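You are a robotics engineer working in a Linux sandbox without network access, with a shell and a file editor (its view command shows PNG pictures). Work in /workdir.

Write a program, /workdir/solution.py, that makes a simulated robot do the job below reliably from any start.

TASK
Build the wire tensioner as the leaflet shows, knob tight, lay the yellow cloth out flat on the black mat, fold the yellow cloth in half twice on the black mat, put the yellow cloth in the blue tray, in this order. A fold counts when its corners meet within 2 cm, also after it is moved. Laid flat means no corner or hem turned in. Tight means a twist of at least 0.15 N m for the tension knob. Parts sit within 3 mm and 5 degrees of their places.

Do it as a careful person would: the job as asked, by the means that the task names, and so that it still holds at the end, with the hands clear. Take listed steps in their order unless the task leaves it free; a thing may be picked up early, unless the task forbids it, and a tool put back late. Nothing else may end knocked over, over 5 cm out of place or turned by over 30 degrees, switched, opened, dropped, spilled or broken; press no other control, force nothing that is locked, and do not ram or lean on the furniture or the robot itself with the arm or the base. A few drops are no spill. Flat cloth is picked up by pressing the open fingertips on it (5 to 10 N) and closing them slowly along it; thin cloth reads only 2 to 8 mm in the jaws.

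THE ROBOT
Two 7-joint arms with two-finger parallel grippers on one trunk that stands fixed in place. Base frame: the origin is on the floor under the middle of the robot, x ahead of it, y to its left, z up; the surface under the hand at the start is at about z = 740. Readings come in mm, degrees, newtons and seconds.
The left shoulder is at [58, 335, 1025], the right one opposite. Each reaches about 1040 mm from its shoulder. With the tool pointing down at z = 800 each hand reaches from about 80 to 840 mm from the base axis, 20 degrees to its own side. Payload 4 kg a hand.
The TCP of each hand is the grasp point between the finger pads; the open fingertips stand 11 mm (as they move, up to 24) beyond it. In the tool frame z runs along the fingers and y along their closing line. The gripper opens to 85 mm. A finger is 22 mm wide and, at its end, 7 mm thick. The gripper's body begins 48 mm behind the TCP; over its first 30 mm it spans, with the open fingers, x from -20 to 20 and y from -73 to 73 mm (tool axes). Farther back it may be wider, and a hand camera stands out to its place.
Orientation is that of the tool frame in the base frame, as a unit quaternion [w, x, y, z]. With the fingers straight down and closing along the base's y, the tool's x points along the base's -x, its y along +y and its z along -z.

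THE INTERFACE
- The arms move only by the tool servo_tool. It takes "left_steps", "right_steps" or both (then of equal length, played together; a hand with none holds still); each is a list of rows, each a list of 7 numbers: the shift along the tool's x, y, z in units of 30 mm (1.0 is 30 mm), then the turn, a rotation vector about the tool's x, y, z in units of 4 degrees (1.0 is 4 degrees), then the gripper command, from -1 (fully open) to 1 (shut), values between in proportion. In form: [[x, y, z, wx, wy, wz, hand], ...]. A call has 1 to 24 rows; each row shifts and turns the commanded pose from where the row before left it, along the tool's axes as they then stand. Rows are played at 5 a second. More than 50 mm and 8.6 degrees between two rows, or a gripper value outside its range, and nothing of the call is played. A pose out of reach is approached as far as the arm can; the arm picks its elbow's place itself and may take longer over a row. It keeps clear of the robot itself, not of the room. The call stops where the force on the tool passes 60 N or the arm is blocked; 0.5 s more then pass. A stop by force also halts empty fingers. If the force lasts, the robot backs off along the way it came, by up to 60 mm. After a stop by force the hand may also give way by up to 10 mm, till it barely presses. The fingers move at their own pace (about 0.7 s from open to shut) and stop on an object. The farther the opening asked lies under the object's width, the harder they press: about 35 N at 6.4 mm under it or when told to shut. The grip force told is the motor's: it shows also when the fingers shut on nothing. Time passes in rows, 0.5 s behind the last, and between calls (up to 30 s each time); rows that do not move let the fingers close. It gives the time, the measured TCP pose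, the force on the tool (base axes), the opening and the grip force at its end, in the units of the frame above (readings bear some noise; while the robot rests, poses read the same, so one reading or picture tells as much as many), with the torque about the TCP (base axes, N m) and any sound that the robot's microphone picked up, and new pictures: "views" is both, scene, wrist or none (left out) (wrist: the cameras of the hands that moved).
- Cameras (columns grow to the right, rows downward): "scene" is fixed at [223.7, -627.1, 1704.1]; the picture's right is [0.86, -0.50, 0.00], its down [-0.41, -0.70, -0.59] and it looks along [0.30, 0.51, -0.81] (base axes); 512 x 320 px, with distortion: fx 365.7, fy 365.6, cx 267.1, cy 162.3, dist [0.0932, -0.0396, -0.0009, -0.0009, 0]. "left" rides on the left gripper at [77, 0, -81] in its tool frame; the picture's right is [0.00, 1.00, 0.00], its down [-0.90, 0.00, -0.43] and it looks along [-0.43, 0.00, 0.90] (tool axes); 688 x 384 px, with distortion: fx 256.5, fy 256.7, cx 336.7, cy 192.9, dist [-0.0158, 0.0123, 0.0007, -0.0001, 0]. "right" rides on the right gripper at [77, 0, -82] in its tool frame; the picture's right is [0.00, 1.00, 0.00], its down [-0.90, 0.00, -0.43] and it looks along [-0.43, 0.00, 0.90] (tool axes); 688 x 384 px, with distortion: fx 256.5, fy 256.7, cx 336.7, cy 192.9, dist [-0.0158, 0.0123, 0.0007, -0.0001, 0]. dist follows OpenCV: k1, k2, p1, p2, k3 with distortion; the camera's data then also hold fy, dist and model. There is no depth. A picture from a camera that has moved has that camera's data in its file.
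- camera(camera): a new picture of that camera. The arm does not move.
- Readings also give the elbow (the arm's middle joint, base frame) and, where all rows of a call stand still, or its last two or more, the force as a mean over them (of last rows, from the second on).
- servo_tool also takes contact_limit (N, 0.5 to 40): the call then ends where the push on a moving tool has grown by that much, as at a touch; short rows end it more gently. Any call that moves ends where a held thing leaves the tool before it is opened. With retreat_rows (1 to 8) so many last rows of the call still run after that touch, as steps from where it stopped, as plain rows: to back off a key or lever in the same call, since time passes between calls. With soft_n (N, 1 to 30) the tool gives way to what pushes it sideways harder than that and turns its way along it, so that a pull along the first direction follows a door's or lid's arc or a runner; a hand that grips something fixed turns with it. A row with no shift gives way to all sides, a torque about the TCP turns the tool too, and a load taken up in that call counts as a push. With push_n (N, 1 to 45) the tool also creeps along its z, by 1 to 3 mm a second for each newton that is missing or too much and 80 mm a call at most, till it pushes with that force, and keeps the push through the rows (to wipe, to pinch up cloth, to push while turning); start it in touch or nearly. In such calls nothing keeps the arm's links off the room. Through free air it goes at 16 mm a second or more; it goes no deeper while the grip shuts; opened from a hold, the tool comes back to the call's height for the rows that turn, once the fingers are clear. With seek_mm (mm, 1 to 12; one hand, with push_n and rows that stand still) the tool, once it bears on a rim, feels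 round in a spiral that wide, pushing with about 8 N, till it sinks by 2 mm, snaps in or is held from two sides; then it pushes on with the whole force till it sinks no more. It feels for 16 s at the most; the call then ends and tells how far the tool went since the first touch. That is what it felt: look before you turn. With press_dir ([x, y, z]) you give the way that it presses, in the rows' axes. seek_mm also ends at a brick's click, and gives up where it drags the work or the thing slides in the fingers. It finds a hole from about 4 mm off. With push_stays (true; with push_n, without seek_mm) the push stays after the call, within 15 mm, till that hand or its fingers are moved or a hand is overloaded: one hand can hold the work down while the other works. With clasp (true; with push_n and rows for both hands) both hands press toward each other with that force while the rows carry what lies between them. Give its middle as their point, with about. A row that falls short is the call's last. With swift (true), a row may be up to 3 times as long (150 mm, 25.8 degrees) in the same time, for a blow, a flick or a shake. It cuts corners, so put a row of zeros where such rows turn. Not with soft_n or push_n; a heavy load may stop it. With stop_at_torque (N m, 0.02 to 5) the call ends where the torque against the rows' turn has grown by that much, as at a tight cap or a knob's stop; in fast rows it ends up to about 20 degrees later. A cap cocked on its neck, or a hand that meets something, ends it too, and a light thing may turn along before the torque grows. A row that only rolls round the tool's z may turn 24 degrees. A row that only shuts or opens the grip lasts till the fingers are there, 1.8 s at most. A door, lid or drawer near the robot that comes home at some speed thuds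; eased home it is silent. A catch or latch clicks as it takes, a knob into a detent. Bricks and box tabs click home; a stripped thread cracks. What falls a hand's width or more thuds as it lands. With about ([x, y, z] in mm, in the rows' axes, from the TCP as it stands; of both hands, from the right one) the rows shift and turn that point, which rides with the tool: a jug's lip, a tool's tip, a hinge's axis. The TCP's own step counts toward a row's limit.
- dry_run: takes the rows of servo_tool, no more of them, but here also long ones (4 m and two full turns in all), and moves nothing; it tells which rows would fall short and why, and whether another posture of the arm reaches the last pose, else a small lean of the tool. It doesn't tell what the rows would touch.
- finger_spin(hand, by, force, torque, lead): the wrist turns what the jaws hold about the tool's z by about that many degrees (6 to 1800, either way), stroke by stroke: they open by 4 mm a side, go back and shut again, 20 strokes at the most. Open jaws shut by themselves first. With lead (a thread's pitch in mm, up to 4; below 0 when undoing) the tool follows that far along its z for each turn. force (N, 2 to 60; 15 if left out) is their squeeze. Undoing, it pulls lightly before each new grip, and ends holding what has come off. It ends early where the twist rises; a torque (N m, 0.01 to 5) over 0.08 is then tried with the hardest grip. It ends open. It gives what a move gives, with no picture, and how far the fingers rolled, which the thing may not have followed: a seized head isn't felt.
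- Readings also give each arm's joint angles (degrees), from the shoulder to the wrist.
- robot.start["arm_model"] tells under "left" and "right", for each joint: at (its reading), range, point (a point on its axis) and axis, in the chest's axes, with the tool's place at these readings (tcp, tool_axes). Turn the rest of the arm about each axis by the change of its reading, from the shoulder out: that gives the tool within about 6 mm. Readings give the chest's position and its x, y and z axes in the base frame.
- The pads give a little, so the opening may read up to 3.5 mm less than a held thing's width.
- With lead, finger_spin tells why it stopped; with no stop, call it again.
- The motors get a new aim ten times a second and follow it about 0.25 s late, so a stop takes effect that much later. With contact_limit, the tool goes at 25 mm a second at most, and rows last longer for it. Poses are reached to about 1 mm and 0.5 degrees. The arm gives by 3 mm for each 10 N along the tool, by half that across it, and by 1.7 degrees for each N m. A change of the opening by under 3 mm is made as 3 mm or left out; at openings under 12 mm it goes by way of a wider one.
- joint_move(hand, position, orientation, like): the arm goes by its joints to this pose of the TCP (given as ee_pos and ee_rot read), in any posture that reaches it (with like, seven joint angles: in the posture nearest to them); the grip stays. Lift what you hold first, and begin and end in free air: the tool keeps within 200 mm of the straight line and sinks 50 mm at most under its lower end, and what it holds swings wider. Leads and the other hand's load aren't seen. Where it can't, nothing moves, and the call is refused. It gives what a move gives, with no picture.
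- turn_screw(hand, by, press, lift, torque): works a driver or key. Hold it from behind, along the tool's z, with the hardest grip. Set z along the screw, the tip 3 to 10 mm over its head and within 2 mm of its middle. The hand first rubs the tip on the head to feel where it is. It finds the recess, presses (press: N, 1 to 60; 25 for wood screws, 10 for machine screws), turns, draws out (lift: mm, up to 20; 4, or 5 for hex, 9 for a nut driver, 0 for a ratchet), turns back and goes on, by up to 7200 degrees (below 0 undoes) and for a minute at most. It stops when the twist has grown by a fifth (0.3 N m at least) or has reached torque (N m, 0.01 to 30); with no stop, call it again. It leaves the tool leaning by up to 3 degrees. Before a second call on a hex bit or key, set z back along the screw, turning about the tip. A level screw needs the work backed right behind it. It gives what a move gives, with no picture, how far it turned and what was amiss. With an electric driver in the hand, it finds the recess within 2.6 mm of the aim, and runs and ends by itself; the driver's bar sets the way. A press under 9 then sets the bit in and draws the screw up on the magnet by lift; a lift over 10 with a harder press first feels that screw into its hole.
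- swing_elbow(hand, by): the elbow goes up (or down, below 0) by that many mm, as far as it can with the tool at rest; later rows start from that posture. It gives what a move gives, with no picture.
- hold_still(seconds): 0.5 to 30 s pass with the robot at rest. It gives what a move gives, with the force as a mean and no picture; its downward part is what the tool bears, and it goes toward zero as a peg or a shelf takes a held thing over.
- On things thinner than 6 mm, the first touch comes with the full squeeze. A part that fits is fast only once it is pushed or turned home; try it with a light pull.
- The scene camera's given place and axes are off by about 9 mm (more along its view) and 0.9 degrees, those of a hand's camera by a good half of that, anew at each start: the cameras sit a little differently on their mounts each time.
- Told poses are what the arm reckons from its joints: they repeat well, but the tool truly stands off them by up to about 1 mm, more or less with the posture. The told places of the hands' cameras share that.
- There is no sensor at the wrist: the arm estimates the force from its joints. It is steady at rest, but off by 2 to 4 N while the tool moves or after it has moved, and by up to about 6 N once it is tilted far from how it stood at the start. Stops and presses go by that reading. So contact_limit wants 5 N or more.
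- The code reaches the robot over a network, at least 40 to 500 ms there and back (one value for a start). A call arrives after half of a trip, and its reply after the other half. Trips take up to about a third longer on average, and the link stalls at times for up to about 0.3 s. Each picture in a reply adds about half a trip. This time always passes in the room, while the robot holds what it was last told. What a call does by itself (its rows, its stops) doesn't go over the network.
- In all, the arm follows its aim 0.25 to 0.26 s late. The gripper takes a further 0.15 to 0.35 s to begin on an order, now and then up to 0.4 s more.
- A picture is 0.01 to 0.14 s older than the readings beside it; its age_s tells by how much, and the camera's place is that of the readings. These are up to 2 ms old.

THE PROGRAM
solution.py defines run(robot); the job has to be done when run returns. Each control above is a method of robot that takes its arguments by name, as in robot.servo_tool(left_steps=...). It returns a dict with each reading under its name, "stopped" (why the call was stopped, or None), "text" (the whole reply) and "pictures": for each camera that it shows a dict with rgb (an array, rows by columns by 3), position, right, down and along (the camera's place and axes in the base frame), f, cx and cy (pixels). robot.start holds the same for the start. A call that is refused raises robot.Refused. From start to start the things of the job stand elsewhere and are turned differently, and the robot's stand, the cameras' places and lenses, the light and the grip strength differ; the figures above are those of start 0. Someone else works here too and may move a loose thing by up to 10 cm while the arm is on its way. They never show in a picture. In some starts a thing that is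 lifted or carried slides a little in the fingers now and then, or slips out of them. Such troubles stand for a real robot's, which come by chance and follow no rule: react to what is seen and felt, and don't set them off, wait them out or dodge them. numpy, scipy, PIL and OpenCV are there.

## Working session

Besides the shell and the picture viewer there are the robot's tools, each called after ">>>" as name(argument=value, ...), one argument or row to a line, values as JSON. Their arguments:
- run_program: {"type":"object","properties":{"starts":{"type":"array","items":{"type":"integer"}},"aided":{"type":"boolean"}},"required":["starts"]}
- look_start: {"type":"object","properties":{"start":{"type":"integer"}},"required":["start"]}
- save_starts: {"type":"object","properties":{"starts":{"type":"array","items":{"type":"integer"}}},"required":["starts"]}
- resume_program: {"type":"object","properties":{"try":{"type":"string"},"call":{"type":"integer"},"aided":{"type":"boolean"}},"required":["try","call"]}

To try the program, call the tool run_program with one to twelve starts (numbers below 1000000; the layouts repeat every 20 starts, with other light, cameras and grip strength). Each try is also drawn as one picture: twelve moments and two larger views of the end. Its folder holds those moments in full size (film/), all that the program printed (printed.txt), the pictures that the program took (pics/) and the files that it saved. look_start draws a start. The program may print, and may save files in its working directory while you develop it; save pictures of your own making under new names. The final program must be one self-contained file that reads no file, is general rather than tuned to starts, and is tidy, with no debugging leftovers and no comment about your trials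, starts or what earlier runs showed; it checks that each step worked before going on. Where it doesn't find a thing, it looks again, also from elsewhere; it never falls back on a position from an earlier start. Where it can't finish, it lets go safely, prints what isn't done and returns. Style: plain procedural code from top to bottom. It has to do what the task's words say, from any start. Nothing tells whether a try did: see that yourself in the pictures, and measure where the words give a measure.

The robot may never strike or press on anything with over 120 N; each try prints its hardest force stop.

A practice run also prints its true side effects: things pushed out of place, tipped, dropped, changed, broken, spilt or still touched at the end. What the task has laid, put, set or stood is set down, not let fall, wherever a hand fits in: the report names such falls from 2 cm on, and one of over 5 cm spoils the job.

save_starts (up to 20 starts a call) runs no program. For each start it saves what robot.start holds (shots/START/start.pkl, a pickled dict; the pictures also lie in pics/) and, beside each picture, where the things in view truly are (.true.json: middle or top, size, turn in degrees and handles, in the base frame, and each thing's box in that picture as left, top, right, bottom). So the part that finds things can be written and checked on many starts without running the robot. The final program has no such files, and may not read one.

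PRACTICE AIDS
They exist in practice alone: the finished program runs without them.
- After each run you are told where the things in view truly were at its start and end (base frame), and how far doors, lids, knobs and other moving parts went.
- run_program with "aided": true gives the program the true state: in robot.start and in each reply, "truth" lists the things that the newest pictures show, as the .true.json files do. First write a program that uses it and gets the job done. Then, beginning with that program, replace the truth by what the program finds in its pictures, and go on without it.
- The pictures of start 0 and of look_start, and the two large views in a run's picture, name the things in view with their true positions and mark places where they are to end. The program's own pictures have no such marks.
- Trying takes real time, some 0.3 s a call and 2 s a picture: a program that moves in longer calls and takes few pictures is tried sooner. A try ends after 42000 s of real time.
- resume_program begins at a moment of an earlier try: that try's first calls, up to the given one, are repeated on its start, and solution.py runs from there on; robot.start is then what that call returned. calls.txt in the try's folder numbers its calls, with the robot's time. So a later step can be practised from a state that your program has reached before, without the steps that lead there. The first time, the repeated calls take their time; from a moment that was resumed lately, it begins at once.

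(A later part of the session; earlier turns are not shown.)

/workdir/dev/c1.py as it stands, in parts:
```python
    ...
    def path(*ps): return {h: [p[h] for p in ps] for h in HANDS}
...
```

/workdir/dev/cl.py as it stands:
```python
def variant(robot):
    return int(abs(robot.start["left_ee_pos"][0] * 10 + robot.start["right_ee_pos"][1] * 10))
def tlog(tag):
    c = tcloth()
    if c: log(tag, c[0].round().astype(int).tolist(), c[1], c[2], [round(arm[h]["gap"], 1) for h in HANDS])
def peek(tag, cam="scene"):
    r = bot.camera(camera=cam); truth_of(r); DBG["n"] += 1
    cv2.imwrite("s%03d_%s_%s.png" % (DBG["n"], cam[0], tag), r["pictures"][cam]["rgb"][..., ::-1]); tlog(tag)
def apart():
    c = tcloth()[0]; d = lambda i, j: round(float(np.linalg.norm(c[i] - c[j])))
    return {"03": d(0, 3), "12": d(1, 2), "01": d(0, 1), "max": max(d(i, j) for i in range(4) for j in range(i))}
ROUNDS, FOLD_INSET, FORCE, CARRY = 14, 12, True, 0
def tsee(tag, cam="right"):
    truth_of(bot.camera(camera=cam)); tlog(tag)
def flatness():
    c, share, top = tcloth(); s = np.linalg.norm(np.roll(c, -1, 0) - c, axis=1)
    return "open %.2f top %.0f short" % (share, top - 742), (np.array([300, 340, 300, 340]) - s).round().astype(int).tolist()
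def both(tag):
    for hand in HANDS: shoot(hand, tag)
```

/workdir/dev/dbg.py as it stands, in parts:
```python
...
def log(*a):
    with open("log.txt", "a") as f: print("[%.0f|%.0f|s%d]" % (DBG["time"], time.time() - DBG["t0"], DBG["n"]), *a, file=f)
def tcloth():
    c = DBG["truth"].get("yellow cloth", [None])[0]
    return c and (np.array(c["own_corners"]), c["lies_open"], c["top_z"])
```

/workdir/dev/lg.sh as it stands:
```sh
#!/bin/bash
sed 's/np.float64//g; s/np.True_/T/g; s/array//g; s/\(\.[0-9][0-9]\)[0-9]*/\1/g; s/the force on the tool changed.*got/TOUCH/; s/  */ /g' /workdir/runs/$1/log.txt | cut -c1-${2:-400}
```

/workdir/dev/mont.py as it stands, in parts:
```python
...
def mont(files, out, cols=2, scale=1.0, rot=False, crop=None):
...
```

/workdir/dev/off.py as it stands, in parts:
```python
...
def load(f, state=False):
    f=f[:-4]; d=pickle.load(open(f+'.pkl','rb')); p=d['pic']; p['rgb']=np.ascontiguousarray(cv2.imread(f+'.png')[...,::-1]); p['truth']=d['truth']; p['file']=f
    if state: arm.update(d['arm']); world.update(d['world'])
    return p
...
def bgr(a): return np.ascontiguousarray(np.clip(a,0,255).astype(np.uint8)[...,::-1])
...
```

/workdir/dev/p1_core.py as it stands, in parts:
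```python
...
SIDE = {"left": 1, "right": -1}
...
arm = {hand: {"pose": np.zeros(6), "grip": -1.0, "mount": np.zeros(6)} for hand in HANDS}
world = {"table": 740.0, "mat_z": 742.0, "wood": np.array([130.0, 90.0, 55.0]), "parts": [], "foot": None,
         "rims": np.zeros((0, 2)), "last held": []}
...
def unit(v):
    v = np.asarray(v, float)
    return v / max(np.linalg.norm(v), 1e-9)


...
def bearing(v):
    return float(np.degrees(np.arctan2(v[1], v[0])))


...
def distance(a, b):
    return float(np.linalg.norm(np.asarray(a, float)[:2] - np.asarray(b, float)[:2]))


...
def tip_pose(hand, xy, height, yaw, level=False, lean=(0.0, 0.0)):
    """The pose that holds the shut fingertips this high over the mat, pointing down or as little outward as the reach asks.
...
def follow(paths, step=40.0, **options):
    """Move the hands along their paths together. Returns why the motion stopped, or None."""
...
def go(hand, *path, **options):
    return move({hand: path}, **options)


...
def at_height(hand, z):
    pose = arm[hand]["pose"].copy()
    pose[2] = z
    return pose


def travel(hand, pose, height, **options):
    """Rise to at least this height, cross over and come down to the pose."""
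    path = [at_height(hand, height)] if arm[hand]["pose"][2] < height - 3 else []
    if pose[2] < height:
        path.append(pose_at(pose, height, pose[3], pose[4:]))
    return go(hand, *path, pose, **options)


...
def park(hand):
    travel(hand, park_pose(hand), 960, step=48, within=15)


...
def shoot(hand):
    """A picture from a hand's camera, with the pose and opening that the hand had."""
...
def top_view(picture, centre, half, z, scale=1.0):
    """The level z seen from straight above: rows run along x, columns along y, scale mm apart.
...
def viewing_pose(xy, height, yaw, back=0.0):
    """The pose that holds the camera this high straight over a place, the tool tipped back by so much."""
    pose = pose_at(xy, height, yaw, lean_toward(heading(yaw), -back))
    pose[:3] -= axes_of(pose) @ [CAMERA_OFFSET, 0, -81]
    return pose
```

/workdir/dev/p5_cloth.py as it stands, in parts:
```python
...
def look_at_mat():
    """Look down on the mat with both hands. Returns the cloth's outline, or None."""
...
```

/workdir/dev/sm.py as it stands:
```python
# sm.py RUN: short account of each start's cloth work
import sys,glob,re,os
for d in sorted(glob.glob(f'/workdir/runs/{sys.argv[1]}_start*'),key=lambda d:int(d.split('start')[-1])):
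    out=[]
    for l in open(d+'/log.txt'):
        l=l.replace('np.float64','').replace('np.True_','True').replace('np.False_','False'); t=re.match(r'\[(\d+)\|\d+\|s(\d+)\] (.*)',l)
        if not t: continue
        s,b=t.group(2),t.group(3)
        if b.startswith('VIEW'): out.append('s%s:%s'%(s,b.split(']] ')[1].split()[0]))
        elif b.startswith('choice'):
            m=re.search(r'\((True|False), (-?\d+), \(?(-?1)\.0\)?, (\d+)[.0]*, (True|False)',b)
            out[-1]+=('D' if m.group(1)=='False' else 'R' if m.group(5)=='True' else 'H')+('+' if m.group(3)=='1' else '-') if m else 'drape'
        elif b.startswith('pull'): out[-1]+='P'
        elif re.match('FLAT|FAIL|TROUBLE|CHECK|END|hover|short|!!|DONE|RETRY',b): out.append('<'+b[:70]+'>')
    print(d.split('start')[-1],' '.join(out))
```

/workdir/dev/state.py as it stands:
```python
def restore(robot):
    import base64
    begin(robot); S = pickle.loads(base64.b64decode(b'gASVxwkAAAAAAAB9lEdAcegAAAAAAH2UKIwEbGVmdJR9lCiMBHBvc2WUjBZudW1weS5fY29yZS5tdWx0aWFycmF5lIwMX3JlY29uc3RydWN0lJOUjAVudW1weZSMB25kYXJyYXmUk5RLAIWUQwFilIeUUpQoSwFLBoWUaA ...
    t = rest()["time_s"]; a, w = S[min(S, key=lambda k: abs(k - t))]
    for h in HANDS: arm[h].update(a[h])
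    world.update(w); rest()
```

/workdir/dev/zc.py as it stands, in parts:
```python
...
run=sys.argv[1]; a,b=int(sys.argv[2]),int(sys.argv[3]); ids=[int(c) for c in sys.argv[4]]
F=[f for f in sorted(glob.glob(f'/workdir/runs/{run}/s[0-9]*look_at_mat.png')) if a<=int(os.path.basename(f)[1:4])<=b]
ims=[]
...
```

View /workdir/tmp/m.png

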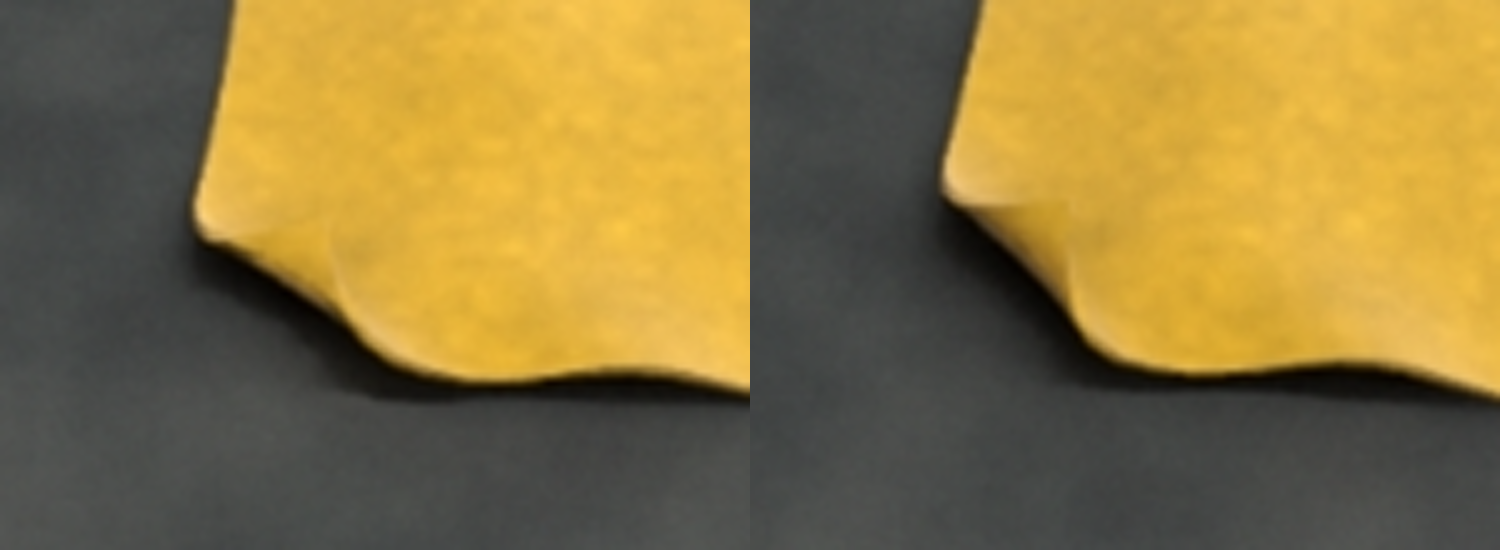

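```bash
cd /workdir/dev; python3 sm.py 040 | cut -c1-260; ./lg.sh 040_start27 | cut -c1-200 | head -70
```

```text
20 s22:0.26drape s24:0.44D+ s26:0.52H- s28:0.79R+ s30:0.87R- s32:0.89P s34:0.98R+ s36:0.99P s38:1.0 <FLAT> <short [(array([390., 261., 773., 270.,  -0., -25.]), array([418., 261.> <CHECK1 True> <CHECK2 True 25 [[0, 0, 0], [2, 6, 5], [3, 11, 20], [-9, -5, 23]]>
21 s22:0.32drape s24:0.39D+ s26:0.5H- s28:0.78R- s30:0.98R- s32:0.91P s34:0.97R+ s36:0.95P s38:1.0R- s40:0.92P s42:0.99R+ s44:0.98P s46:1.0R- s48:0.92P s50:0.98R+ s52:0.99P <TROUBLE the cloth does not lie flat>
22 s22:0.33drape s24:0.33drape s26:0.46D+ s28:0.58H- s30:0.98 <FLAT> <CHECK1 True> <FAIL fold2>
23 <short [(array([700., 190., 772., 120.,   0.,   0.]), array([702., 187.> s22:0.32drape s24:0.55D+ s26:0.52H- s28:0.91R+ s30:0.98P s32:1.0 <FLAT> <CHECK1 True> <!! stopped in row 8 (left hand): the force on the tool passed its limi> <FAIL fold2>
24 s22:0.37drape s24:0.37D+ <!! stopped in row 5 (left hand): the held thing left the tool; the com> s26:0.52H- s28:0.71H- s30:0.8H- s32:0.67H- s34:0.75drape s36:0.48D+ s38:0.49drape s40:0.31drape s42:0.3D+ s44:0.4H- s46:0.67H+ s48:0.92R- s50:0.97R- s52:0.96R-
25 s22:0.34drape s24:0.44D+ s26:0.44H- s28:0.77R- s30:0.77R+ <!! stopped in row 4 (right hand): the held thing left the tool; the co> <short [(array([ 191.,  166., 1067.,   89.,    0.,    0.]), array([550.> s32:0.68H- s34:0.6drape s36:0.48drape s38:0.49D+ <!! 
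26 s22:0.26drape s24:0.39D+ <!! stopped in row 6 (left hand): the held thing left the tool; the com> s26:0.66H- s28:0.95R- s30:0.95H+ s32:0.92R- <!! stopped in row 3 (left hand): the held thing left the tool; the com> <short [(array([ 761.,  252., 1069.,   82.
27 s22:0.29drape s24:0.47D+ <!! stopped in row 6 (left hand): the held thing left the tool; the com> s26:0.41H- s28:0.82R- s30:0.89R+ s32:0.84P s34:0.93R- s36:0.94R- s38:0.91H+ s40:0.89R+ s42:0.84H- s44:0.96R- s46:0.94H+ s48:0.84R+ s50:0.82R+ s52:0.59D+ <TROUB
28 s22:0.31drape s24:0.54D+ s26:0.51H- s28:0.62D+ <!! stopped in row 5 (left hand): the held thing left the tool; the com> s30:0.52H- s32:0.75R+ s34:0.98P s36:1.0R- s38:0.91P s40:0.97R+ s42:1.0P s44:1.0R- s46:0.92P s48:1.0 <FLAT> <short [(array([390., 213., 77
30 <short [(array([ 847.,  441., 1098.,  187.,    4.,  -28.]), array([ 850> s23:0.3drape s25:0.45D+ <!! stopped in row 7 (left hand): the held thing left the tool; the com> s27:0.43drape s29:0.42D+ <!! stopped in row 6 (left hand): the held thing left the tool
32 s22:0.32drape s24:0.36drape s26:0.37D+ <!! stopped in row 6 (left hand): the held thing left the tool; the com> s28:0.5H- s30:0.82R+ s32:0.95P s34:1.0R- s36:0.95R+ s38:0.99R+ s40:1.0 <FLAT> <CHECK1 True> <FAIL fold2>
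34 s22:0.39drape s24:0.51D+ s26:0.46H- s28:0.75R+ s30:0.9R+ s32:0.96P s34:1.0 <FLAT> <CHECK1 True> <CHECK2 True 12 [[0, 0, 0], [3, -6, 2], [-9, -4, 3], [0, 3, 6]]> <END 35 [[0, 0, 0], [2, -7, 2], [-9, 8, 4], [9, 27, 6]]>
[34|30|s8] mount left [2.26, 0.55, 2.55, -0.03, 0.31, 0.21] 0.24
[59|54|s14] mount right [-0.38, 6.4, 2.02, 0.2, 0.48, -0.02] 0.26
[59|54|s14] mat {'middle': ([595., 49.]), 'sides': ([420., 440.]), 'yaw': 0.0} 742.1
[72|68|s18] search [('pressure disc', [555.0, -360.0], (0.96)), ('pressure disc', [715.0, -202.0], (0.96)), ('felt pad', [432.0, -368.0], (0.9)), ('felt pad', [446.0, -463.0], (0.89)), ('buffer sleeve
[93|135|s20] heap [786. 397.] 3.3 [785. 396.9 784.3 183.8 0.1 0.1]
[111|219|s22] VIEW [[714, 82, 743], [635, 93, 743], [485, 52, 743], [636, 48, 755]] 0.29 799.0 [85.1, 85.1]
[111|219|s22] choice 0.27 0 0.06 False None
[130|253|s22] pinched [('left', 3.7, ([506., 62., 767., 206., 0., -0.]))]
[145|301|s24] VIEW [[318, 36, 698], [515, 82, 743], [724, 192, 749], [573, 8, 745]] 0.47 766.0 [85.1, 85.1]
[145|301|s24] choice 0.42 0 0.04 True (False, 70, (1.0), 240, False)
[160|336|s24] !! stopped in row 6 (left hand): the held thing left the tool; the commanded pose is now the measured one
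[167|368|s24] pinched [('left', 3.0, ([702., 179., 766., 205., -0., -0.])), ('right', 4.4, ([ 357., 51., 766., -155., 0., -0.]))]
[194|483|s26] VIEW [[693, -185, 742], [526, 20, 743], [690, 265, 761], [599, 39, 743]] 0.41 764.0 [85.1, 84.7]
[194|483|s26] choice 0.38 1 0.2 False (True, -38, (-1.0), 340.0, False)
[206|506|s26] pinched [('left', 2.2, ([575., -13., 768., 231., 0., -0.])), ('right', 5.9, ([ 686., -163., 767., -55., -0., -1.]))]
[226|585|s28] VIEW [[382, -45, 746], [386, 218, 743], [727, 212, 744], [630, -54, 768]] 0.82 769.0 [85.1, 84.7]
[226|585|s28] choice 0.8 0 0.37 False (True, 91, (-1.0), 300.0, True)
[236|607|s28] pinched [('left', 2.2, ([709., 156., 768., 166., 0., -0.])), ('right', 3.0, ([ 401., 164., 767., -171., 1., -1.]))]
[261|702|s30] VIEW [[694, -116, 752], [415, -88, 743], [401, 218, 743], [679, 204, 768]] 0.89 768.0 [85.1, 85.1]
[261|702|s30] true open 0.89 top 26 short [19, 34, 21, 19]
[261|702|s30] flat? [17.5 16.8 10.2 30.3] False 26.9 0.87 [(5.0), (4.1), (3.3), (6.2)]
[261|702|s30] choice 0.88 0 0.46 False (True, -1, (1.0), 300.0, True)
[270|726|s30] pinched [('left', 4.4, ([640., 215., 768., 69., -0., -1.])), ('right', 0.0, ([ 642., -97., 767., -106., -0., -1.]))]
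[275|745|s32] VIEW [[682, -105, 748], [415, -87, 743], [401, 220, 743], [655, 205, 755]] 0.84 766.0 [85.1, 85.1]
[275|745|s32] true open 0.84 top 24 short [32, 33, 45, 29]
[275|745|s32] flat? [31.6 21.7 30.2 30.2] True 26.1 0.82 [(4.2), (4.9), (1.4), (4.9)]
[275|745|s32] pull [T]
[286|771|s34] VIEW [[720, -108, 747], [421, -91, 743], [411, 220, 744], [690, 213, 753]] 0.93 764.0 [85.1, 85.1]
[286|771|s34] true open 0.93 top 22 short [0, 29, 21, 18]
[286|771|s34] flat? [-1.9 14.6 1.8 27.7] False 28.1 0.91 [(3.2), (3.9), (1.7), (4.4)]
[286|771|s34] choice 0.91 0 0.47 False (True, -87, (-1.0), 340.0, True)
[297|796|s34] pinched [('left', 3.3, ([448., -41., 769., 159., -1., -0.])), ('right', 2.2, ([ 708., -54., 767., -173., 0., -1.]))]
[322|883|s36] VIEW [[407, -78, 747], [422, 208, 743], [716, 240, 743], [717, -39, 753]] 0.94 762.0 [85.1, 85.1]
[322|883|s36] true open 0.94 top 20 short [14, 44, 21, 27]
[322|883|s36] flat? [20.3 6.3 42.1 12.8] False 15.8 0.90 [(2.3), (2.6), (3.5), (1.9)]
[322|883|s36] choice 0.91 1 0.54 False (True, 84, (-1.0), 340.0, True)
[332|904|s36] pinched [('left', 3.7, ([722., 183., 768., 191., 0., -0.])), ('right', 5.2, ([ 412., 152., 767., -197., 0., -0.]))]
[359|988|s38] VIEW [[693, -113, 747], [411, -87, 743], [400, 219, 743], [678, 207, 753]] 0.91 765.0 [84.7, 85.1]
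[359|988|s38] true open 0.91 top 23 short [17, 34, 22, 20]
[359|988|s38] flat? [15.6 16.8 3.3 31.1] False 24.0 0.89 [(4.4), (2.2), (1.9), (4.9)]
[359|988|s38] choice 0.89 2 0.44 False (True, 0, (1.0), 300.0, False)
[369|1004|s38] pinched [('left', 7.8, ([683., 148., 768., 172., -0., -0.])), ('right', 3.7, ([ 688., -56., 767., -179., -0., -0.]))]
[389|1059|s40] VIEW [[700, -86, 748], [446, -44, 743], [431, 251, 744], [675, 185, 745]] 0.89 771.0 [85.1, 85.1]
[389|1059|s40] true open 0.89 top 29 short [43, 45, 47, 68]
[389|1059|s40] flat? [46.8 32.9 52.8 -2.6] False 10.4 0.85 [(1.0), (2.7), (1.9), (2.7)]
[389|1059|s40] choice 0.86 3 0.53 False (True, -75, (1.0), 340.0, True)
[402|1079|s40] pinched [('left', 2.2, ([426., 192., 768., 168., -0., -0.])), ('right', 3.7, ([ 686., 125., 770., -186., -1., -16.]))]
[427|1165|s42] VIEW [[469, -140, 747], [453, 124, 743], [729, 207, 743], [680, -56, 743]] 0.84 766.0 [85.1, 85.1]
[427|1165|s42] true open 0.84 top 24 short [35, 52, 32, 113]
[427|1165|s42] flat? [45. 64.4 5.4 40.4] False 12.7 0.82 [(2.5), (0.8), (4.3), (0.4)]
[427|1165|s42] choice 0.82 4 0.13 False (True, -10, (-1.0), 340.0, False)
[438|1184|s42] pinched [('left', 4.4, ([423., 102., 768., 152., 1., -0.])), ('right', 2.2, ([ 469., -83., 767., -174., 0., -0.]))]
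[458|1263|s44] VIEW [[378, -63, 747], [437, 203, 743], [707, 225, 743], [691, -54, 755]] 0.96 762.0 [85.1, 85.1]
[458|1263|s44] true open 0.96 top 20 short [28, 69, 20, 27]
[458|1263|s44] flat? [18.3 3.6 50. 22. ] False 5.4 0.92 [(1.4), (1.9), (2.4), (2.6)]
[458|1263|s44] choice 0.93 5 0.32 False (True, 89, (-1.0), 340.0, True)
[469|1283|s44] pinched [('left', 4.4, ([705., 166., 768., 183., 0., -0.])), ('right', 5.2, ([ 409., 162., 768., -198., 1., -0.]))]
[494|1350|s46] VIEW [[689, -118, 748], [418, -74, 743], [402, 212, 743], [675, 196, 755]] 0.94 763.0 [85.1, 85.1]
[494|1350|s46] true open 0.94 top 21 short [25, 54, 26, 26]
[494|1350|s46] flat? [13. 20.2 6.6 38.8] False 18.9 0.91 [(3.4), (1.6), (1.3), (5.4)]
[494|1350|s46] choice 0.91 6 0.4 False (True, 0, (1.0), 340.0, False)
[505|1368|s46] pinched [('left', 2.2, ([682., 139., 768., 172., 0., -0.])), ('right', 5.2, ([ 686., -61., 767., -182., -0., -1.]))]
[526|1429|s48] VIEW [[749, -86, 745], [475, -50, 743], [529, 216, 743], [732, 228, 760]] 0.84 786.0 [85.1, 84.7]
[526|1429|s48] true open 0.84 top 44 short [24, 69, 96, 25]
[526|1429|s48] flat? [ 8.7 20.7 58.3 62.9] False 19.9 0.82 [(2.1), (4.3), (5.0), (2.1)]
[526|1430|s48] choice 0.83 7 0.3 False (True, -2, (1.0), 300.0, True)
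[535|1447|s48] pinched [('left', 0.0, ([685., 222., 768., 97., -0., -1.])), ('right', 2.2, ([695., -71., 767., -99., 0., -0.]))]
[540|1464|s50] VIEW [[728, -84, 745], [477, -49, 743], [529, 222, 743], [704, 225, 758]] 0.82 786.0 [85.1, 85.1]
[540|1464|s50] choice 0.79 8 0.17 False (True, -4, (1.0), 300.0, True)
[561|1509|s50] pinched [('left', 3.7, ([480., -53., 768., 213., -0., -0.]))]
```

```bash
cd /workdir/dev; cat vw2.py off.py sm.py lg.sh st.py mk.sh; cat p1_core.py
```

```text
# vw2.py cols size RUN:first-last[:filter] ...
exec(open('/workdir/dev/off.py').read())
cols=int(sys.argv[1]); S=int(sys.argv[2]); ims=[]
for spec in sys.argv[3:]:
  run,rng,*only=spec.split(':'); a,b=map(int,rng.split('-'))
  F=[f for f in sorted(glob.glob(f'/workdir/runs/{run}/s[0-9]*.png')) if a<=int(os.path.basename(f)[1:4])<=b and (not only or any(o in os.path.basename(f) for o in only))]
  k=0
  while k<len(F):
    f=F[k]
    if 'l_look_at_mat' in f and k+1<len(F):
        ims.append(fused([load(f,True),load(F[k+1],True)],half=250,scale=500/(S-1))[0][:S,:S]); k+=2; continue
    im=cv2.imread(f); h,w=im.shape[:2]; im=cv2.resize(im[:,(w-h)//2:(w+h)//2],(S,S),interpolation=cv2.INTER_AREA)
    cv2.putText(im,run.split('start')[-1]+' '+os.path.basename(f)[:-4],(3,14),0,0.5,(0,255,255),1); ims.append(im); k+=1
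mont(ims,'/workdir/tmp/m.png',cols)
# offline helpers: exec(open('/workdir/dev/off.py').read())
import glob, pickle, os, sys, time
sys.path.insert(0,'/workdir/dev')
for _f in sorted(glob.glob('/workdir/dev/p[0-9]*.py')): exec(compile(open(_f).read(),_f,'exec'))
from mont import mont
np.set_printoptions(precision=2, suppress=True, linewidth=200)
def log(*a): print(*a)
def load(f, state=False):
    f=f[:-4]; d=pickle.load(open(f+'.pkl','rb')); p=d['pic']; p['rgb']=np.ascontiguousarray(cv2.imread(f+'.png')[...,::-1]); p['truth']=d['truth']; p['file']=f
    if state: arm.update(d['arm']); world.update(d['world'])
    return p
def pics(run, pat, state=False): return [load(f,state) for f in sorted(glob.glob(f'/workdir/runs/{run}/s[0-9]*{pat}*.png'))]
def bgr(a): return np.ascontiguousarray(np.clip(a,0,255).astype(np.uint8)[...,::-1])
import json
def start_pic(i,h='right'):
    s=pickle.load(open(f'/workdir/shots/{i}/start.pkl','rb')); p=dict(s['pictures'][h]); p.update(hand=h,gap=85.,file=f'shots/{i}')
    T={}
    for x in json.load(open(f'/workdir/shots/{i}/pics/000_{h}.true.json'))['things']: T.setdefault(x['name'],[]).append(x)
    p['truth']=T; return p
def calib(r):
    for h in HANDS: arm[h]['mount']=np.zeros(6)
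    world['mat']=find_mat(pics(r,'wide'))
    for h in HANDS: arm[h]['mount']=fit_mount(pics(r,h[0]+'_cal')+pics(r,h[0]+'_wide'))[0]
def fused(P, z=742.5, half=290, scale=1.0):
    c=world['mat']['middle']; out=0; tot=0
    for p in P:
        rgb,v,o=top_view(p,c,half,z,scale); g=o+scale*np.moveaxis(np.indices(v.shape),0,-1)
        w=v*np.exp(-np.linalg.norm(g-p['position'][:2],axis=-1)/3).astype(np.float64); out=out+rgb*w[...,None]; tot=tot+w
    im=bgr(out/(tot[...,None]+1e-300))
    T=[p['truth']['yellow cloth'][0] for p in P if 'yellow cloth' in p['truth']]
    if T:
        for i,k in enumerate(T[-1]['own_corners']):
            q=((np.array(k[:2])-o)/scale)[::-1].round().astype(int); cv2.circle(im,tuple(map(int,q)),4,(255,0,255),1); cv2.putText(im,str(i),(int(q[0])+5,int(q[1])),0,0.45,(255,255,0),1)
        cv2.putText(im,P[0]['file'].split('runs/')[1][:16]+' %.2f'%T[-1]['lies_open'],(3,14),0,0.5,(0,255,255),1)
    return im,o
# sm.py RUN: short account of each start's cloth work
import sys,glob,re,os
for d in sorted(glob.glob(f'/workdir/runs/{sys.argv[1]}_start*'),key=lambda d:int(d.split('start')[-1])):
    out=[]
    for l in open(d+'/log.txt'):
        l=l.replace('np.float64','').replace('np.True_','True').replace('np.False_','False'); t=re.match(r'\[(\d+)\|\d+\|s(\d+)\] (.*)',l)
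        if not t: continue
        s,b=t.group(2),t.group(3)
        if b.startswith('VIEW'): out.append('s%s:%s'%(s,b.split(']] ')[1].split()[0]))
        elif b.startswith('choice'):
            m=re.search(r'\((True|False), (-?\d+), \(?(-?1)\.0\)?, (\d+)[.0]*, (True|False)',b)
            out[-1]+=('D' if m.group(1)=='False' else 'R' if m.group(5)=='True' else 'H')+('+' if m.group(3)=='1' else '-') if m else 'drape'
        elif b.startswith('pull'): out[-1]+='P'
        elif re.match('FLAT|FAIL|TROUBLE|CHECK|END|hover|short|!!|DONE|RETRY',b): out.append('<'+b[:70]+'>')
    print(d.split('start')[-1],' '.join(out))
#!/bin/bash
sed 's/np.float64//g; s/np.True_/T/g; s/array//g; s/\(\.[0-9][0-9]\)[0-9]*/\1/g; s/the force on the tool changed.*got/TOUCH/; s/  */ /g' /workdir/runs/$1/log.txt | cut -c1-${2:-400}
# st.py RUN sNNN [RUN sNNN ...]: states for resume_program, chosen by the robot's time
import sys,glob,pickle,base64
S={}
for run,s in zip(sys.argv[1::2],sys.argv[2::2]):
    f=glob.glob(f'/workdir/runs/{run}/{s}*.pkl')[0]; d=pickle.load(open(f,'rb'))
    S[d['time']]=(d['arm'],d['world'])
    L=[l.split() for l in open(f'/workdir/runs/{run}/calls.txt') if l[0].isdigit()]
    print(run,d['time'],[l[:3] for l in L if abs(float(l[1])-d['time'])<0.7])
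open('/workdir/dev/state.py','w').write('''
def restore(robot):
    import base64
    begin(robot); S = pickle.loads(base64.b64decode(%r))
    t = rest()["time_s"]; a, w = S[min(S, key=lambda k: abs(k - t))]
    for h in HANDS: arm[h].update(a[h])
    world.update(w); rest()
'''%base64.b64encode(pickle.dumps(S)))
#!/bin/bash
cd /workdir/dev; cat p[0-9]*.py dbg.py "$@" > ../solution.py; python3 -m py_compile ../solution.py; date
"""Build the wire tensioner, lay the cloth out flat, fold it twice and put it in the tray.

Lengths are in mm, angles in degrees and forces in newtons, all in the base frame.
A pose is [x, y, z, yaw, lean about x, lean about y]; all angles zero is fingers straight down.
"""
import cv2
import numpy as np
from scipy import ndimage
from scipy.optimize import least_squares
from scipy.spatial.transform import Rotation

HANDS = ("left", "right")
SIDE = {"left": 1, "right": -1}
DOWN = np.diag([-1.0, 1.0, -1.0])
CAMERA_OFFSET = 77.0
SHOULDER = {hand: np.array([58.0, 335.0 * SIDE[hand], 1025.0]) for hand in HANDS}
WRIST_BEHIND_TCP, WRIST_REACH = 338.0, 738.0

bot = None
arm = {hand: {"pose": np.zeros(6), "grip": -1.0, "mount": np.zeros(6)} for hand in HANDS}
world = {"table": 740.0, "mat_z": 742.0, "wood": np.array([130.0, 90.0, 55.0]), "parts": [], "foot": None,
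         "rims": np.zeros((0, 2)), "last held": []}


class Trouble(Exception):
    """A step that could not be done."""


# ---------------------------------------------------------------- geometry

def unit(v):
    v = np.asarray(v, float)
    return v / max(np.linalg.norm(v), 1e-9)


def heading(angle):
    return np.array([np.cos(np.radians(angle)), np.sin(np.radians(angle))])


def bearing(v):
    return float(np.degrees(np.arctan2(v[1], v[0])))


def wrap(angle, period=360.0):
    return (angle + period / 2) % period - period / 2


def distance(a, b):
    return float(np.linalg.norm(np.asarray(a, float)[:2] - np.asarray(b, float)[:2]))


def pose_at(xy, z, yaw, lean=(0.0, 0.0)):
    return np.array([xy[0], xy[1], z, yaw, lean[0], lean[1]], float)


def lean_toward(direction, angle):
    """The lean that swings the fingertips toward a level direction."""
    d = unit(direction[:2])
    return angle * np.array([d[1], -d[0]])


def axes_of(pose):
    lean = Rotation.from_rotvec([pose[4], pose[5], 0.0], degrees=True)
    return (lean * Rotation.from_euler("z", pose[3], degrees=True)).as_matrix() @ DOWN


def pose_from(position, axes, near_yaw):
    lean = lean_toward(axes[:, 2], np.degrees(np.arccos(np.clip(-axes[2, 2], -1, 1))))
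    upright = Rotation.from_rotvec([*-lean, 0.0], degrees=True).as_matrix() @ axes
    return pose_at(position, position[2], near_yaw + wrap(bearing(-upright[:, 0]) - near_yaw), lean)


def tip_reach(gap):
    """How far the fingertips stand beyond the TCP at this opening."""
    return float(np.interp(gap, [0, 17, 25, 34, 42, 55, 68, 85], [24.3, 24.5, 24.2, 23.3, 22.5, 20.1, 17, 11]))


def grip_for(gap):
    return float(np.clip(1 - gap / 42.5, -1, 1))


def middle_yaw(hand, xy):
    """The yaw in the middle of the wrist's range at this place."""
    return bearing(xy[:2] - SHOULDER[hand][:2]) + 165 * SIDE[hand]


def wrist_yaws(hand, xy, yaw, period=180.0):
    """The yaws, a period apart, that the wrist reaches at this place; the nearest to its present one first."""
    middle = middle_yaw(hand, xy)
    options = np.arange(middle - 150 + (yaw - middle + 150) % period, middle + 150, period)
    return sorted(options, key=lambda option: abs(option - arm[hand]["pose"][3]))


def reaches(hand, pose):
    return np.linalg.norm(pose[:3] - WRIST_BEHIND_TCP * axes_of(pose)[:, 2] - SHOULDER[hand]) < WRIST_REACH


def tip_pose(hand, xy, height, yaw, level=False, lean=(0.0, 0.0)):
    """The pose that holds the shut fingertips this high over the mat, pointing down or as little outward as the reach asks.

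    If level, the tool leans only about its closing line, so that both fingertips stay equally high."""
    outward = xy[:2] - SHOULDER[hand][:2]
    if level:
        outward = heading(yaw) * np.copysign(1, heading(yaw) @ outward)
    for angle in range(0, 26 if level else 56, 2):
        pose = pose_at(xy, world["mat_z"] + height + 0.18 * angle + 0.14 * np.hypot(*lean), yaw, lean_toward(outward, angle) + lean)
        pose[:3] -= tip_reach(0) * axes_of(pose)[:, 2]
        if reaches(hand, pose):
            break
    return pose


# ---------------------------------------------------------------- motion

def note(reply):
    """Keep the readings of a reply."""
    for hand in HANDS:
        if hand + "_ee_pos" in reply:
            state, position = arm[hand], reply[hand + "_ee_pos"]
            state["joints"] = np.array(reply[hand + "_joint angles"], float)
            wound = middle_yaw(hand, position) - SIDE[hand] * state["joints"][6]
            w, x, y, z = reply[hand + "_ee_rot"]
            state["pose"] = pose_from(position, Rotation.from_quat([x, y, z, w]).as_matrix(), wound)
            state["gap"] = reply[hand + "_finger_gap"]
            state["squeeze"] = reply[hand + "_gripper_force"]
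            state["force"] = np.array(reply.get(hand + "_mean force", reply[hand + "_force"]), float)
            state["torque"] = np.array(reply[hand + "_ft_torque"], float)
    return reply


def row_between(a, b, grip):
    axes = axes_of(a)
    turn = Rotation.from_matrix(axes.T @ axes_of(b)).as_rotvec(degrees=True)
    return [float(v) for v in (*(axes.T @ (b[:3] - a[:3]) / 30), *(turn / 4), grip)]


def plan(paths, step):
    """Cut the hands' paths (equally many poses each) into equally many short steps."""
    tracks = {hand: [arm[hand]["pose"]] for hand in paths}
    for goals in zip(*paths.values()):
        moves = [np.asarray(goal, float) - tracks[hand][-1] for hand, goal in zip(paths, goals)]
        count = max(max(np.linalg.norm(m[:3]) / step, (abs(m[3]) + np.hypot(m[4], m[5])) / 8.3) for m in moves)
        count = max(1, int(np.ceil(count)))
        for hand, m in zip(paths, moves):
            start = tracks[hand][-1]
            tracks[hand] += [start + m * (k + 1) / count for k in range(count)]
    return tracks


def follow(paths, step=40.0, **options):
    """Move the hands along their paths together. Returns why the motion stopped, or None."""
    tracks = plan(paths, step)
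    count = len(next(iter(tracks.values()))) - 1
    for first in range(0, count, 24):
        last = min(first + 24, count)
        steps = {}
        for hand, track in tracks.items():
            steps[hand + "_steps"] = [row_between(track[k], track[k + 1], arm[hand]["grip"]) for k in range(first, last)]
        reply = note(bot.servo_tool(**steps, **options))
        if reply["stopped"]:
            return reply["stopped"]
    return None


def miss(hand, pose):
    """How far the hand is from a pose, a degree counted as a millimetre."""
    return float(np.linalg.norm(arm[hand]["pose"] - pose))


def move(paths, step=40.0, within=4.0):
    """Move the hands through free air and make sure that they arrive. Returns whether they did."""
    ends = {hand: path[-1:] for hand, path in paths.items()}
    stopped = follow(paths, step)
    for _ in range(3):
        if stopped or all(miss(hand, ends[hand][0]) <= within for hand in paths):
            break
        stopped = follow(ends, step)
    return all(miss(hand, ends[hand][0]) <= max(within, 2.0) for hand in paths)


def go(hand, *path, **options):
    return move({hand: path}, **options)


def lower(hand, pose, step, limit):
    """Move toward a pose till the hand bears on something, going on after stops that were no touch. Returns whether it does."""
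    for _ in range(4):
        before = arm[hand]["pose"].copy()
        if not follow({hand: [pose]}, step, contact_limit=limit):
            return False
        if miss(hand, before) < 2.5 or miss(hand, pose) < 5:
            break
    return True


def at_height(hand, z):
    pose = arm[hand]["pose"].copy()
    pose[2] = z
    return pose


def travel(hand, pose, height, **options):
    """Rise to at least this height, cross over and come down to the pose."""
    path = [at_height(hand, height)] if arm[hand]["pose"][2] < height - 3 else []
    if pose[2] < height:
        path.append(pose_at(pose, height, pose[3], pose[4:]))
    return go(hand, *path, pose, **options)


def cross_over(poses, height, **options):
    """The same for several hands at once."""
    paths = {}
    for hand, pose in poses.items():
        paths[hand] = [at_height(hand, max(height, arm[hand]["pose"][2])), pose_at(pose, max(height, pose[2]), pose[3], pose[4:]), pose]
    return move(paths, **options)


def set_jaws(gaps, rows=1, **options):
    """Bring the jaws to these openings, evenly over so many rows."""
    steps = {}
    for hand, gap in gaps.items():
        grips = np.linspace(arm[hand]["grip"], grip_for(gap), rows + 1)[1:]
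        steps[hand + "_steps"] = [[0.0] * 6 + [float(g)] for g in grips]
        arm[hand]["grip"] = grip_for(gap)
    return note(bot.servo_tool(**steps, **options))


def hold(hand, rows, **options):
    """Rows that stand still, for the options that press or feel."""
    return note(bot.servo_tool(**{hand + "_steps": [[0.0] * 6 + [arm[hand]["grip"]]] * rows}, **options))


def roll(hand, angle, step, **options):
    """Turn the hand about its own axis, clockwise as seen from behind it. Returns why it stopped, or None."""
    count = int(np.ceil(abs(angle) / step))
    rows = [[0.0] * 5 + [float(angle / count / 4), arm[hand]["grip"]]] * count
    return note(bot.servo_tool(**{hand + "_steps": rows}, **options))["stopped"]


def rest(seconds=0.5):
    return note(bot.hold_still(seconds=seconds))


def park_pose(hand):
    return pose_at([380, 430 * SIDE[hand]], 1060, 90 * SIDE[hand])


def reset_posture(hand):
    """Bring the arm by its joints to its parking pose, elbow up and wrist well inside its range."""
    pose = park_pose(hand)
    x, y, z, w = Rotation.from_matrix(axes_of(pose)).as_quat()
    note(bot.joint_move(hand=hand, position=[float(v) for v in pose[:3]], orientation=[w, x, y, z],
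                        like=[-35, 12, -25, 98, 5, 72, 85]))


def park(hand):
    travel(hand, park_pose(hand), 960, step=48, within=15)


def feel_surface(hand, xy):
    """The height of the bare surface here, by a touch with the shut fingers."""
    yaw = arm[hand]["pose"][3]
    arm[hand]["grip"] = 1.0
    travel(hand, pose_at(xy, world["table"] + 45, yaw), 900)
    if not follow({hand: [pose_at(xy, world["table"] + 5, yaw)]}, 2.5, contact_limit=7):
        raise Trouble("no surface under the hand")
    return arm[hand]["pose"][2] - tip_reach(0)


# ---------------------------------------------------------------- cameras

def shoot(hand):
    """A picture from a hand's camera, with the pose and opening that the hand had."""
    picture = dict(bot.camera(camera=hand)["pictures"][hand], hand=hand, gap=arm[hand]["gap"])
    offset, turn = arm[hand]["camera"]
    axes = np.column_stack([picture["right"], picture["down"], picture["along"]]) @ turn.T
    picture["pose"] = pose_from(picture["position"] - axes @ offset, axes, arm[hand]["pose"][3])
    return picture


def note_cameras(reply):
    """Keep where each camera is meant to sit in its tool's frame."""
    for hand in HANDS:
        picture, pose = reply["pictures"][hand], arm[hand]["pose"]
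        seen_axes = np.column_stack([picture["right"], picture["down"], picture["along"]])
        arm[hand]["camera"] = (axes_of(pose).T @ (picture["position"] - pose[:3]), axes_of(pose).T @ seen_axes)


def camera_frame(picture, mount=None):
    """The camera's place and its axes (as columns), corrected for how it sits on its mount."""
    mount = arm[picture["hand"]]["mount"] if mount is None else mount
    axes = np.column_stack([picture["right"], picture["down"], picture["along"]])
    return picture["position"] + axes @ mount[:3], axes @ Rotation.from_rotvec(mount[3:], degrees=True).as_matrix()


def project(picture, points, mount=None):
    place, axes = camera_frame(picture, mount)
    seen = (np.asarray(points, float) - place) @ axes
    depth = np.maximum(seen[..., 2], 1.0)
    x, y = np.clip(seen[..., 0] / depth, -2, 2), np.clip(seen[..., 1] / depth, -2, 2)
    k1, k2, p1, p2, k3 = picture["dist"]
    r2 = x * x + y * y
    scale = 1 + r2 * (k1 + r2 * (k2 + r2 * k3))
    u = x * scale + 2 * p1 * x * y + p2 * (r2 + 2 * x * x)
    v = y * scale + p1 * (r2 + 2 * y * y) + 2 * p2 * x * y
    return np.stack([picture["f"] * u + picture["cx"], picture["fy"] * v + picture["cy"]], -1)


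def rays(picture, pixels, mount=None):
    """The camera's place and the directions in which it sees these pixels."""
    place, axes = camera_frame(picture, mount)
    lens = np.array([[picture["f"], 0, picture["cx"]], [0, picture["fy"], picture["cy"]], [0, 0, 1]])
    flat = cv2.undistortPoints(np.asarray(pixels, float).reshape(-1, 1, 2), lens, np.asarray(picture["dist"], float))
    return place, np.column_stack([flat.reshape(-1, 2), np.ones(len(flat))]) @ axes.T


def on_level(picture, pixels, z, mount=None):
    place, directions = rays(picture, pixels, mount)
    return place + directions * ((z - place[2]) / directions[:, 2])[:, None]


def with_z(points, z):
    points = np.asarray(points, float)
    return np.concatenate([points[..., :2], np.full(points.shape[:-1] + (1,), float(z))], -1)


def sample(image, pixels):
    pixels = np.asarray(pixels, np.float32)
    grid = pixels.reshape(-1, pixels.shape[-2], 2)
    values = cv2.remap(image, grid[..., 0], grid[..., 1], cv2.INTER_LINEAR)
    return values.reshape(pixels.shape[:-1] + image.shape[2:])


def clear_of_fingers(picture):
    """1 where the hand's own fingers do not hide the picture."""
    height, width = picture["rgb"].shape[:2]
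    mask = np.ones((height, width), np.float32)
    half = picture["gap"] / 2
    for side in (-1, 1):
        outline = [(half * 1.85 - 24, 196 + half * 0.6), (half * 2.15 + 42, 196 + half * 0.6),
                   (half * 3.3 + 70, 255 + half * 1.1), (half * 3.0 + 240, 345 + half * 0.4),
                   (half * 3.0 + 240, height), (half * 1.85 - 24, height)]
        cv2.fillPoly(mask, [np.int32([(picture["cx"] + side * u, v) for u, v in outline])], 0)
    mask[-32:, 200:-200] = 0
    mask[[0, -1]] = 0
    mask[:, [0, -1]] = 0
    return mask


def top_view(picture, centre, half, z, scale=1.0):
    """The level z seen from straight above: rows run along x, columns along y, scale mm apart.

    Returns the colours, where they are valid, and the place of the first pixel."""
    offsets = np.arange(-half, half + scale / 2, scale)
    grid = np.stack(np.meshgrid(centre[0] + offsets, centre[1] + offsets, indexing="ij"), -1)
    pixels = project(picture, with_z(grid, z))
    return sample(picture["rgb"].astype(np.float32), pixels), sample(clear_of_fingers(picture), pixels) > 0.99, grid[0, 0]


def viewing_pose(xy, height, yaw, back=0.0):
    """The pose that holds the camera this high straight over a place, the tool tipped back by so much."""
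    pose = pose_at(xy, height, yaw, lean_toward(heading(yaw), -back))
    pose[:3] -= axes_of(pose) @ [CAMERA_OFFSET, 0, -81]
    return pose
```

```bash
cd /workdir/dev; cat > cz.py <<'E'
# cz.py RUN first last : zoom on the four true corners in each look_at_mat
exec(open('/workdir/dev/off.py').read())
rows=[]
for spec in sys.argv[1:]:
  run,rng=spec.split(':'); a,b=map(int,rng.split('-'))
  F=[f for f in sorted(glob.glob(f'/workdir/runs/{run}/s[0-9]*look_at_mat.png')) if a<=int(os.path.basename(f)[1:4])<=b]
  for l,r in zip(F[::2],F[1::2]):
    P=[load(l,True),load(r,True)]; T=[p['truth']['yellow cloth'][0] for p in P if 'yellow cloth' in p['truth']][-1]
    col=[]
    for i,k in enumerate(T['own_corners']):
        p=min(P,key=lambda p:distance(p['position'],k)); rgb,v,o=top_view(p,np.array(k[:2]),45,k[2],0.6); im=bgr(rgb)[:150,:150].copy()
        cv2.circle(im,(75,75),2,(255,0,255),1); cv2.putText(im,'%s %s c%d z%d'%(run[-2:],os.path.basename(r)[1:4],i,k[2]),(2,12),0,0.4,(255,255,0),1); col.append(im)
    rows.append(np.vstack(col))
mont(rows,'/workdir/tmp/m.png',12)
E
cat mont.py; python3 cz.py 040_start27:25-48 040_start26:27-50
```

```text
import sys, cv2, numpy as np
def mont(files, out, cols=2, scale=1.0, rot=False, crop=None):
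    ims=[]
    for f in files:
        im=cv2.imread(f) if isinstance(f,str) else f
        if crop: im=im[crop[1]:crop[3],crop[0]:crop[2]]
        if rot: im=im[::-1,::-1]
        im=cv2.resize(im,None,fx=scale,fy=scale,interpolation=cv2.INTER_CUBIC if scale>1 else cv2.INTER_AREA)
        if isinstance(f,str): cv2.putText(im,f.split('/')[-1][:-4],(3,14),0,0.5,(0,255,255),1)
        ims.append(im)
    H=max(i.shape[0] for i in ims); W=max(i.shape[1] for i in ims)
    ims=[cv2.copyMakeBorder(i,0,H-i.shape[0],0,W-i.shape[1],cv2.BORDER_CONSTANT) for i in ims]
    while len(ims)%cols: ims.append(np.zeros_like(ims[0]))
    cv2.imwrite(out,np.vstack([np.hstack(ims[r:r+cols]) for r in range(0,len(ims),cols)]))
if __name__=='__main__':
    import argparse
    a=argparse.ArgumentParser(); a.add_argument('files',nargs='+'); a.add_argument('-o',default='/workdir/tmp/m.png'); a.add_argument('-c',type=int,default=2); a.add_argument('-s',type=float,default=1); a.add_argument('-r',action='store_true'); a.add_argument('--crop',type=int,nargs=4)
    a=a.parse_args(); mont(a.files,a.o,a.c,a.s,a.r,a.crop)
```

View /workdir/tmp/m.png

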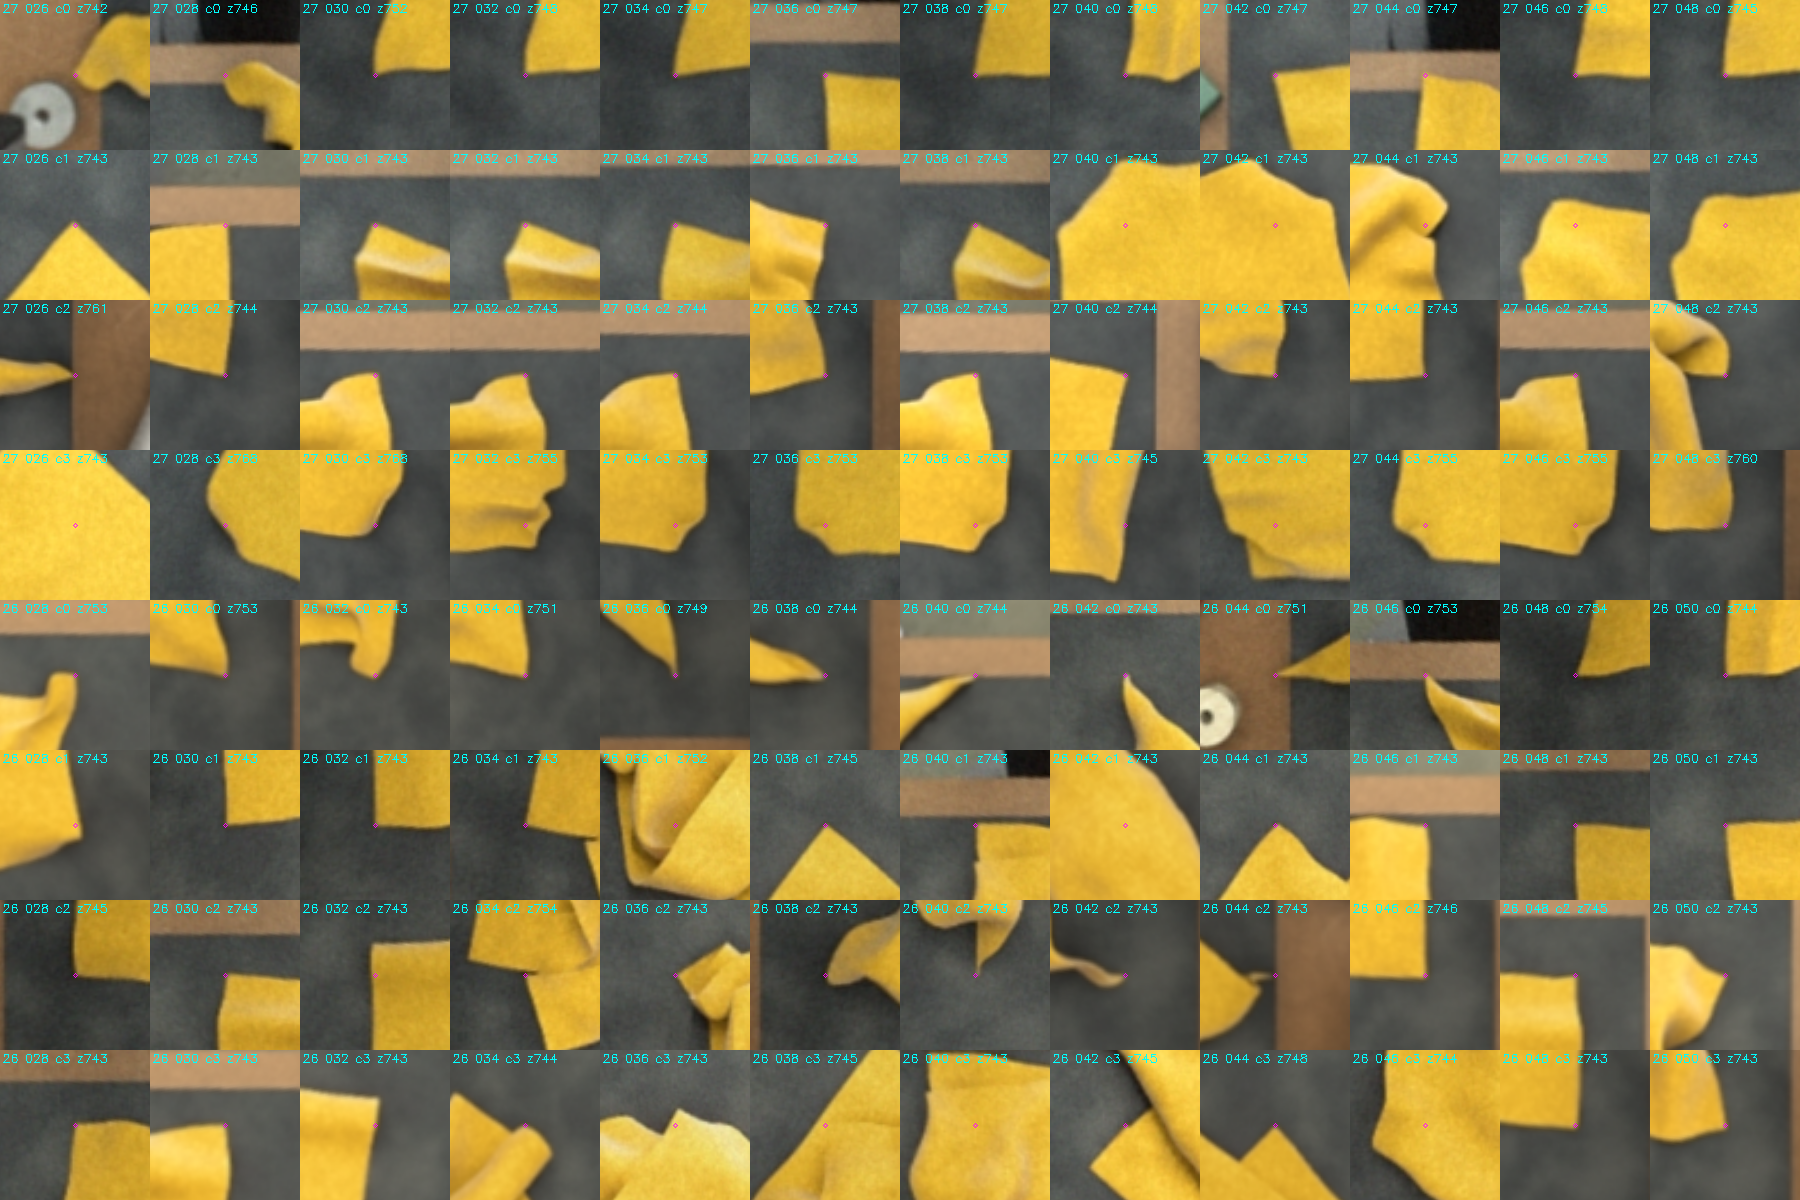

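```bash
cd /workdir/dev; cat > c19.py <<'E'
def closeup(k, tag):
    c = tcloth()[0]; at = c[k][:2]; out = unit(at - c[:, :2].mean(0)); hand = "left" if out[1] > 0 else "right"
    arm[hand]["grip"] = -1.0
    side = np.array([0.0, SIDE[hand]])
    travel(hand, viewing_pose(at + 85 * side, world["table"] + 150, bearing(side), 55), 830, step=48, within=15); shoot(hand, tag); tlog(tag)
def wipe(k, start, stop, force):
    c = tcloth()[0]; at = c[k][:2]; out = unit(unit(at - c[k - 1][:2]) + unit(at - c[(k + 1) % 4][:2])); hand = "left"
    arm[hand]["grip"] = 1.0; yaw = bearing(out) + 90
    travel(hand, tip_pose(hand, at + start * out, 30, yaw, level=True), 830, step=48)
    follow({hand: [tip_pose(hand, at + start * out, 1, yaw, level=True)]}, 5, contact_limit=8)
    p = arm[hand]["pose"].copy()
    follow({hand: [p] * 8 + [p + np.pad((stop - start) * out, (0, 4))]}, 3, push_n=force)
    log("wipe", start, stop, force, arm[hand]["pose"], arm[hand]["force"])
    go(hand, at_height(hand, 830)); closeup(k, "w%d_%d_%d" % (start, stop, force))
def run(robot):
    restore(robot); outline = look_at_mat(); tlog("VIEW"); park("right")
    for a in SEQ: wipe(3, *a)
SEQ = [(0, 0, 8), (0, 0, 25), (0, 0, 40), (-5, 25, 8), (8, -20, 8)]
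E
./mk.sh cl.py state.py c19.py
```

```text
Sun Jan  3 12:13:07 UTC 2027
```

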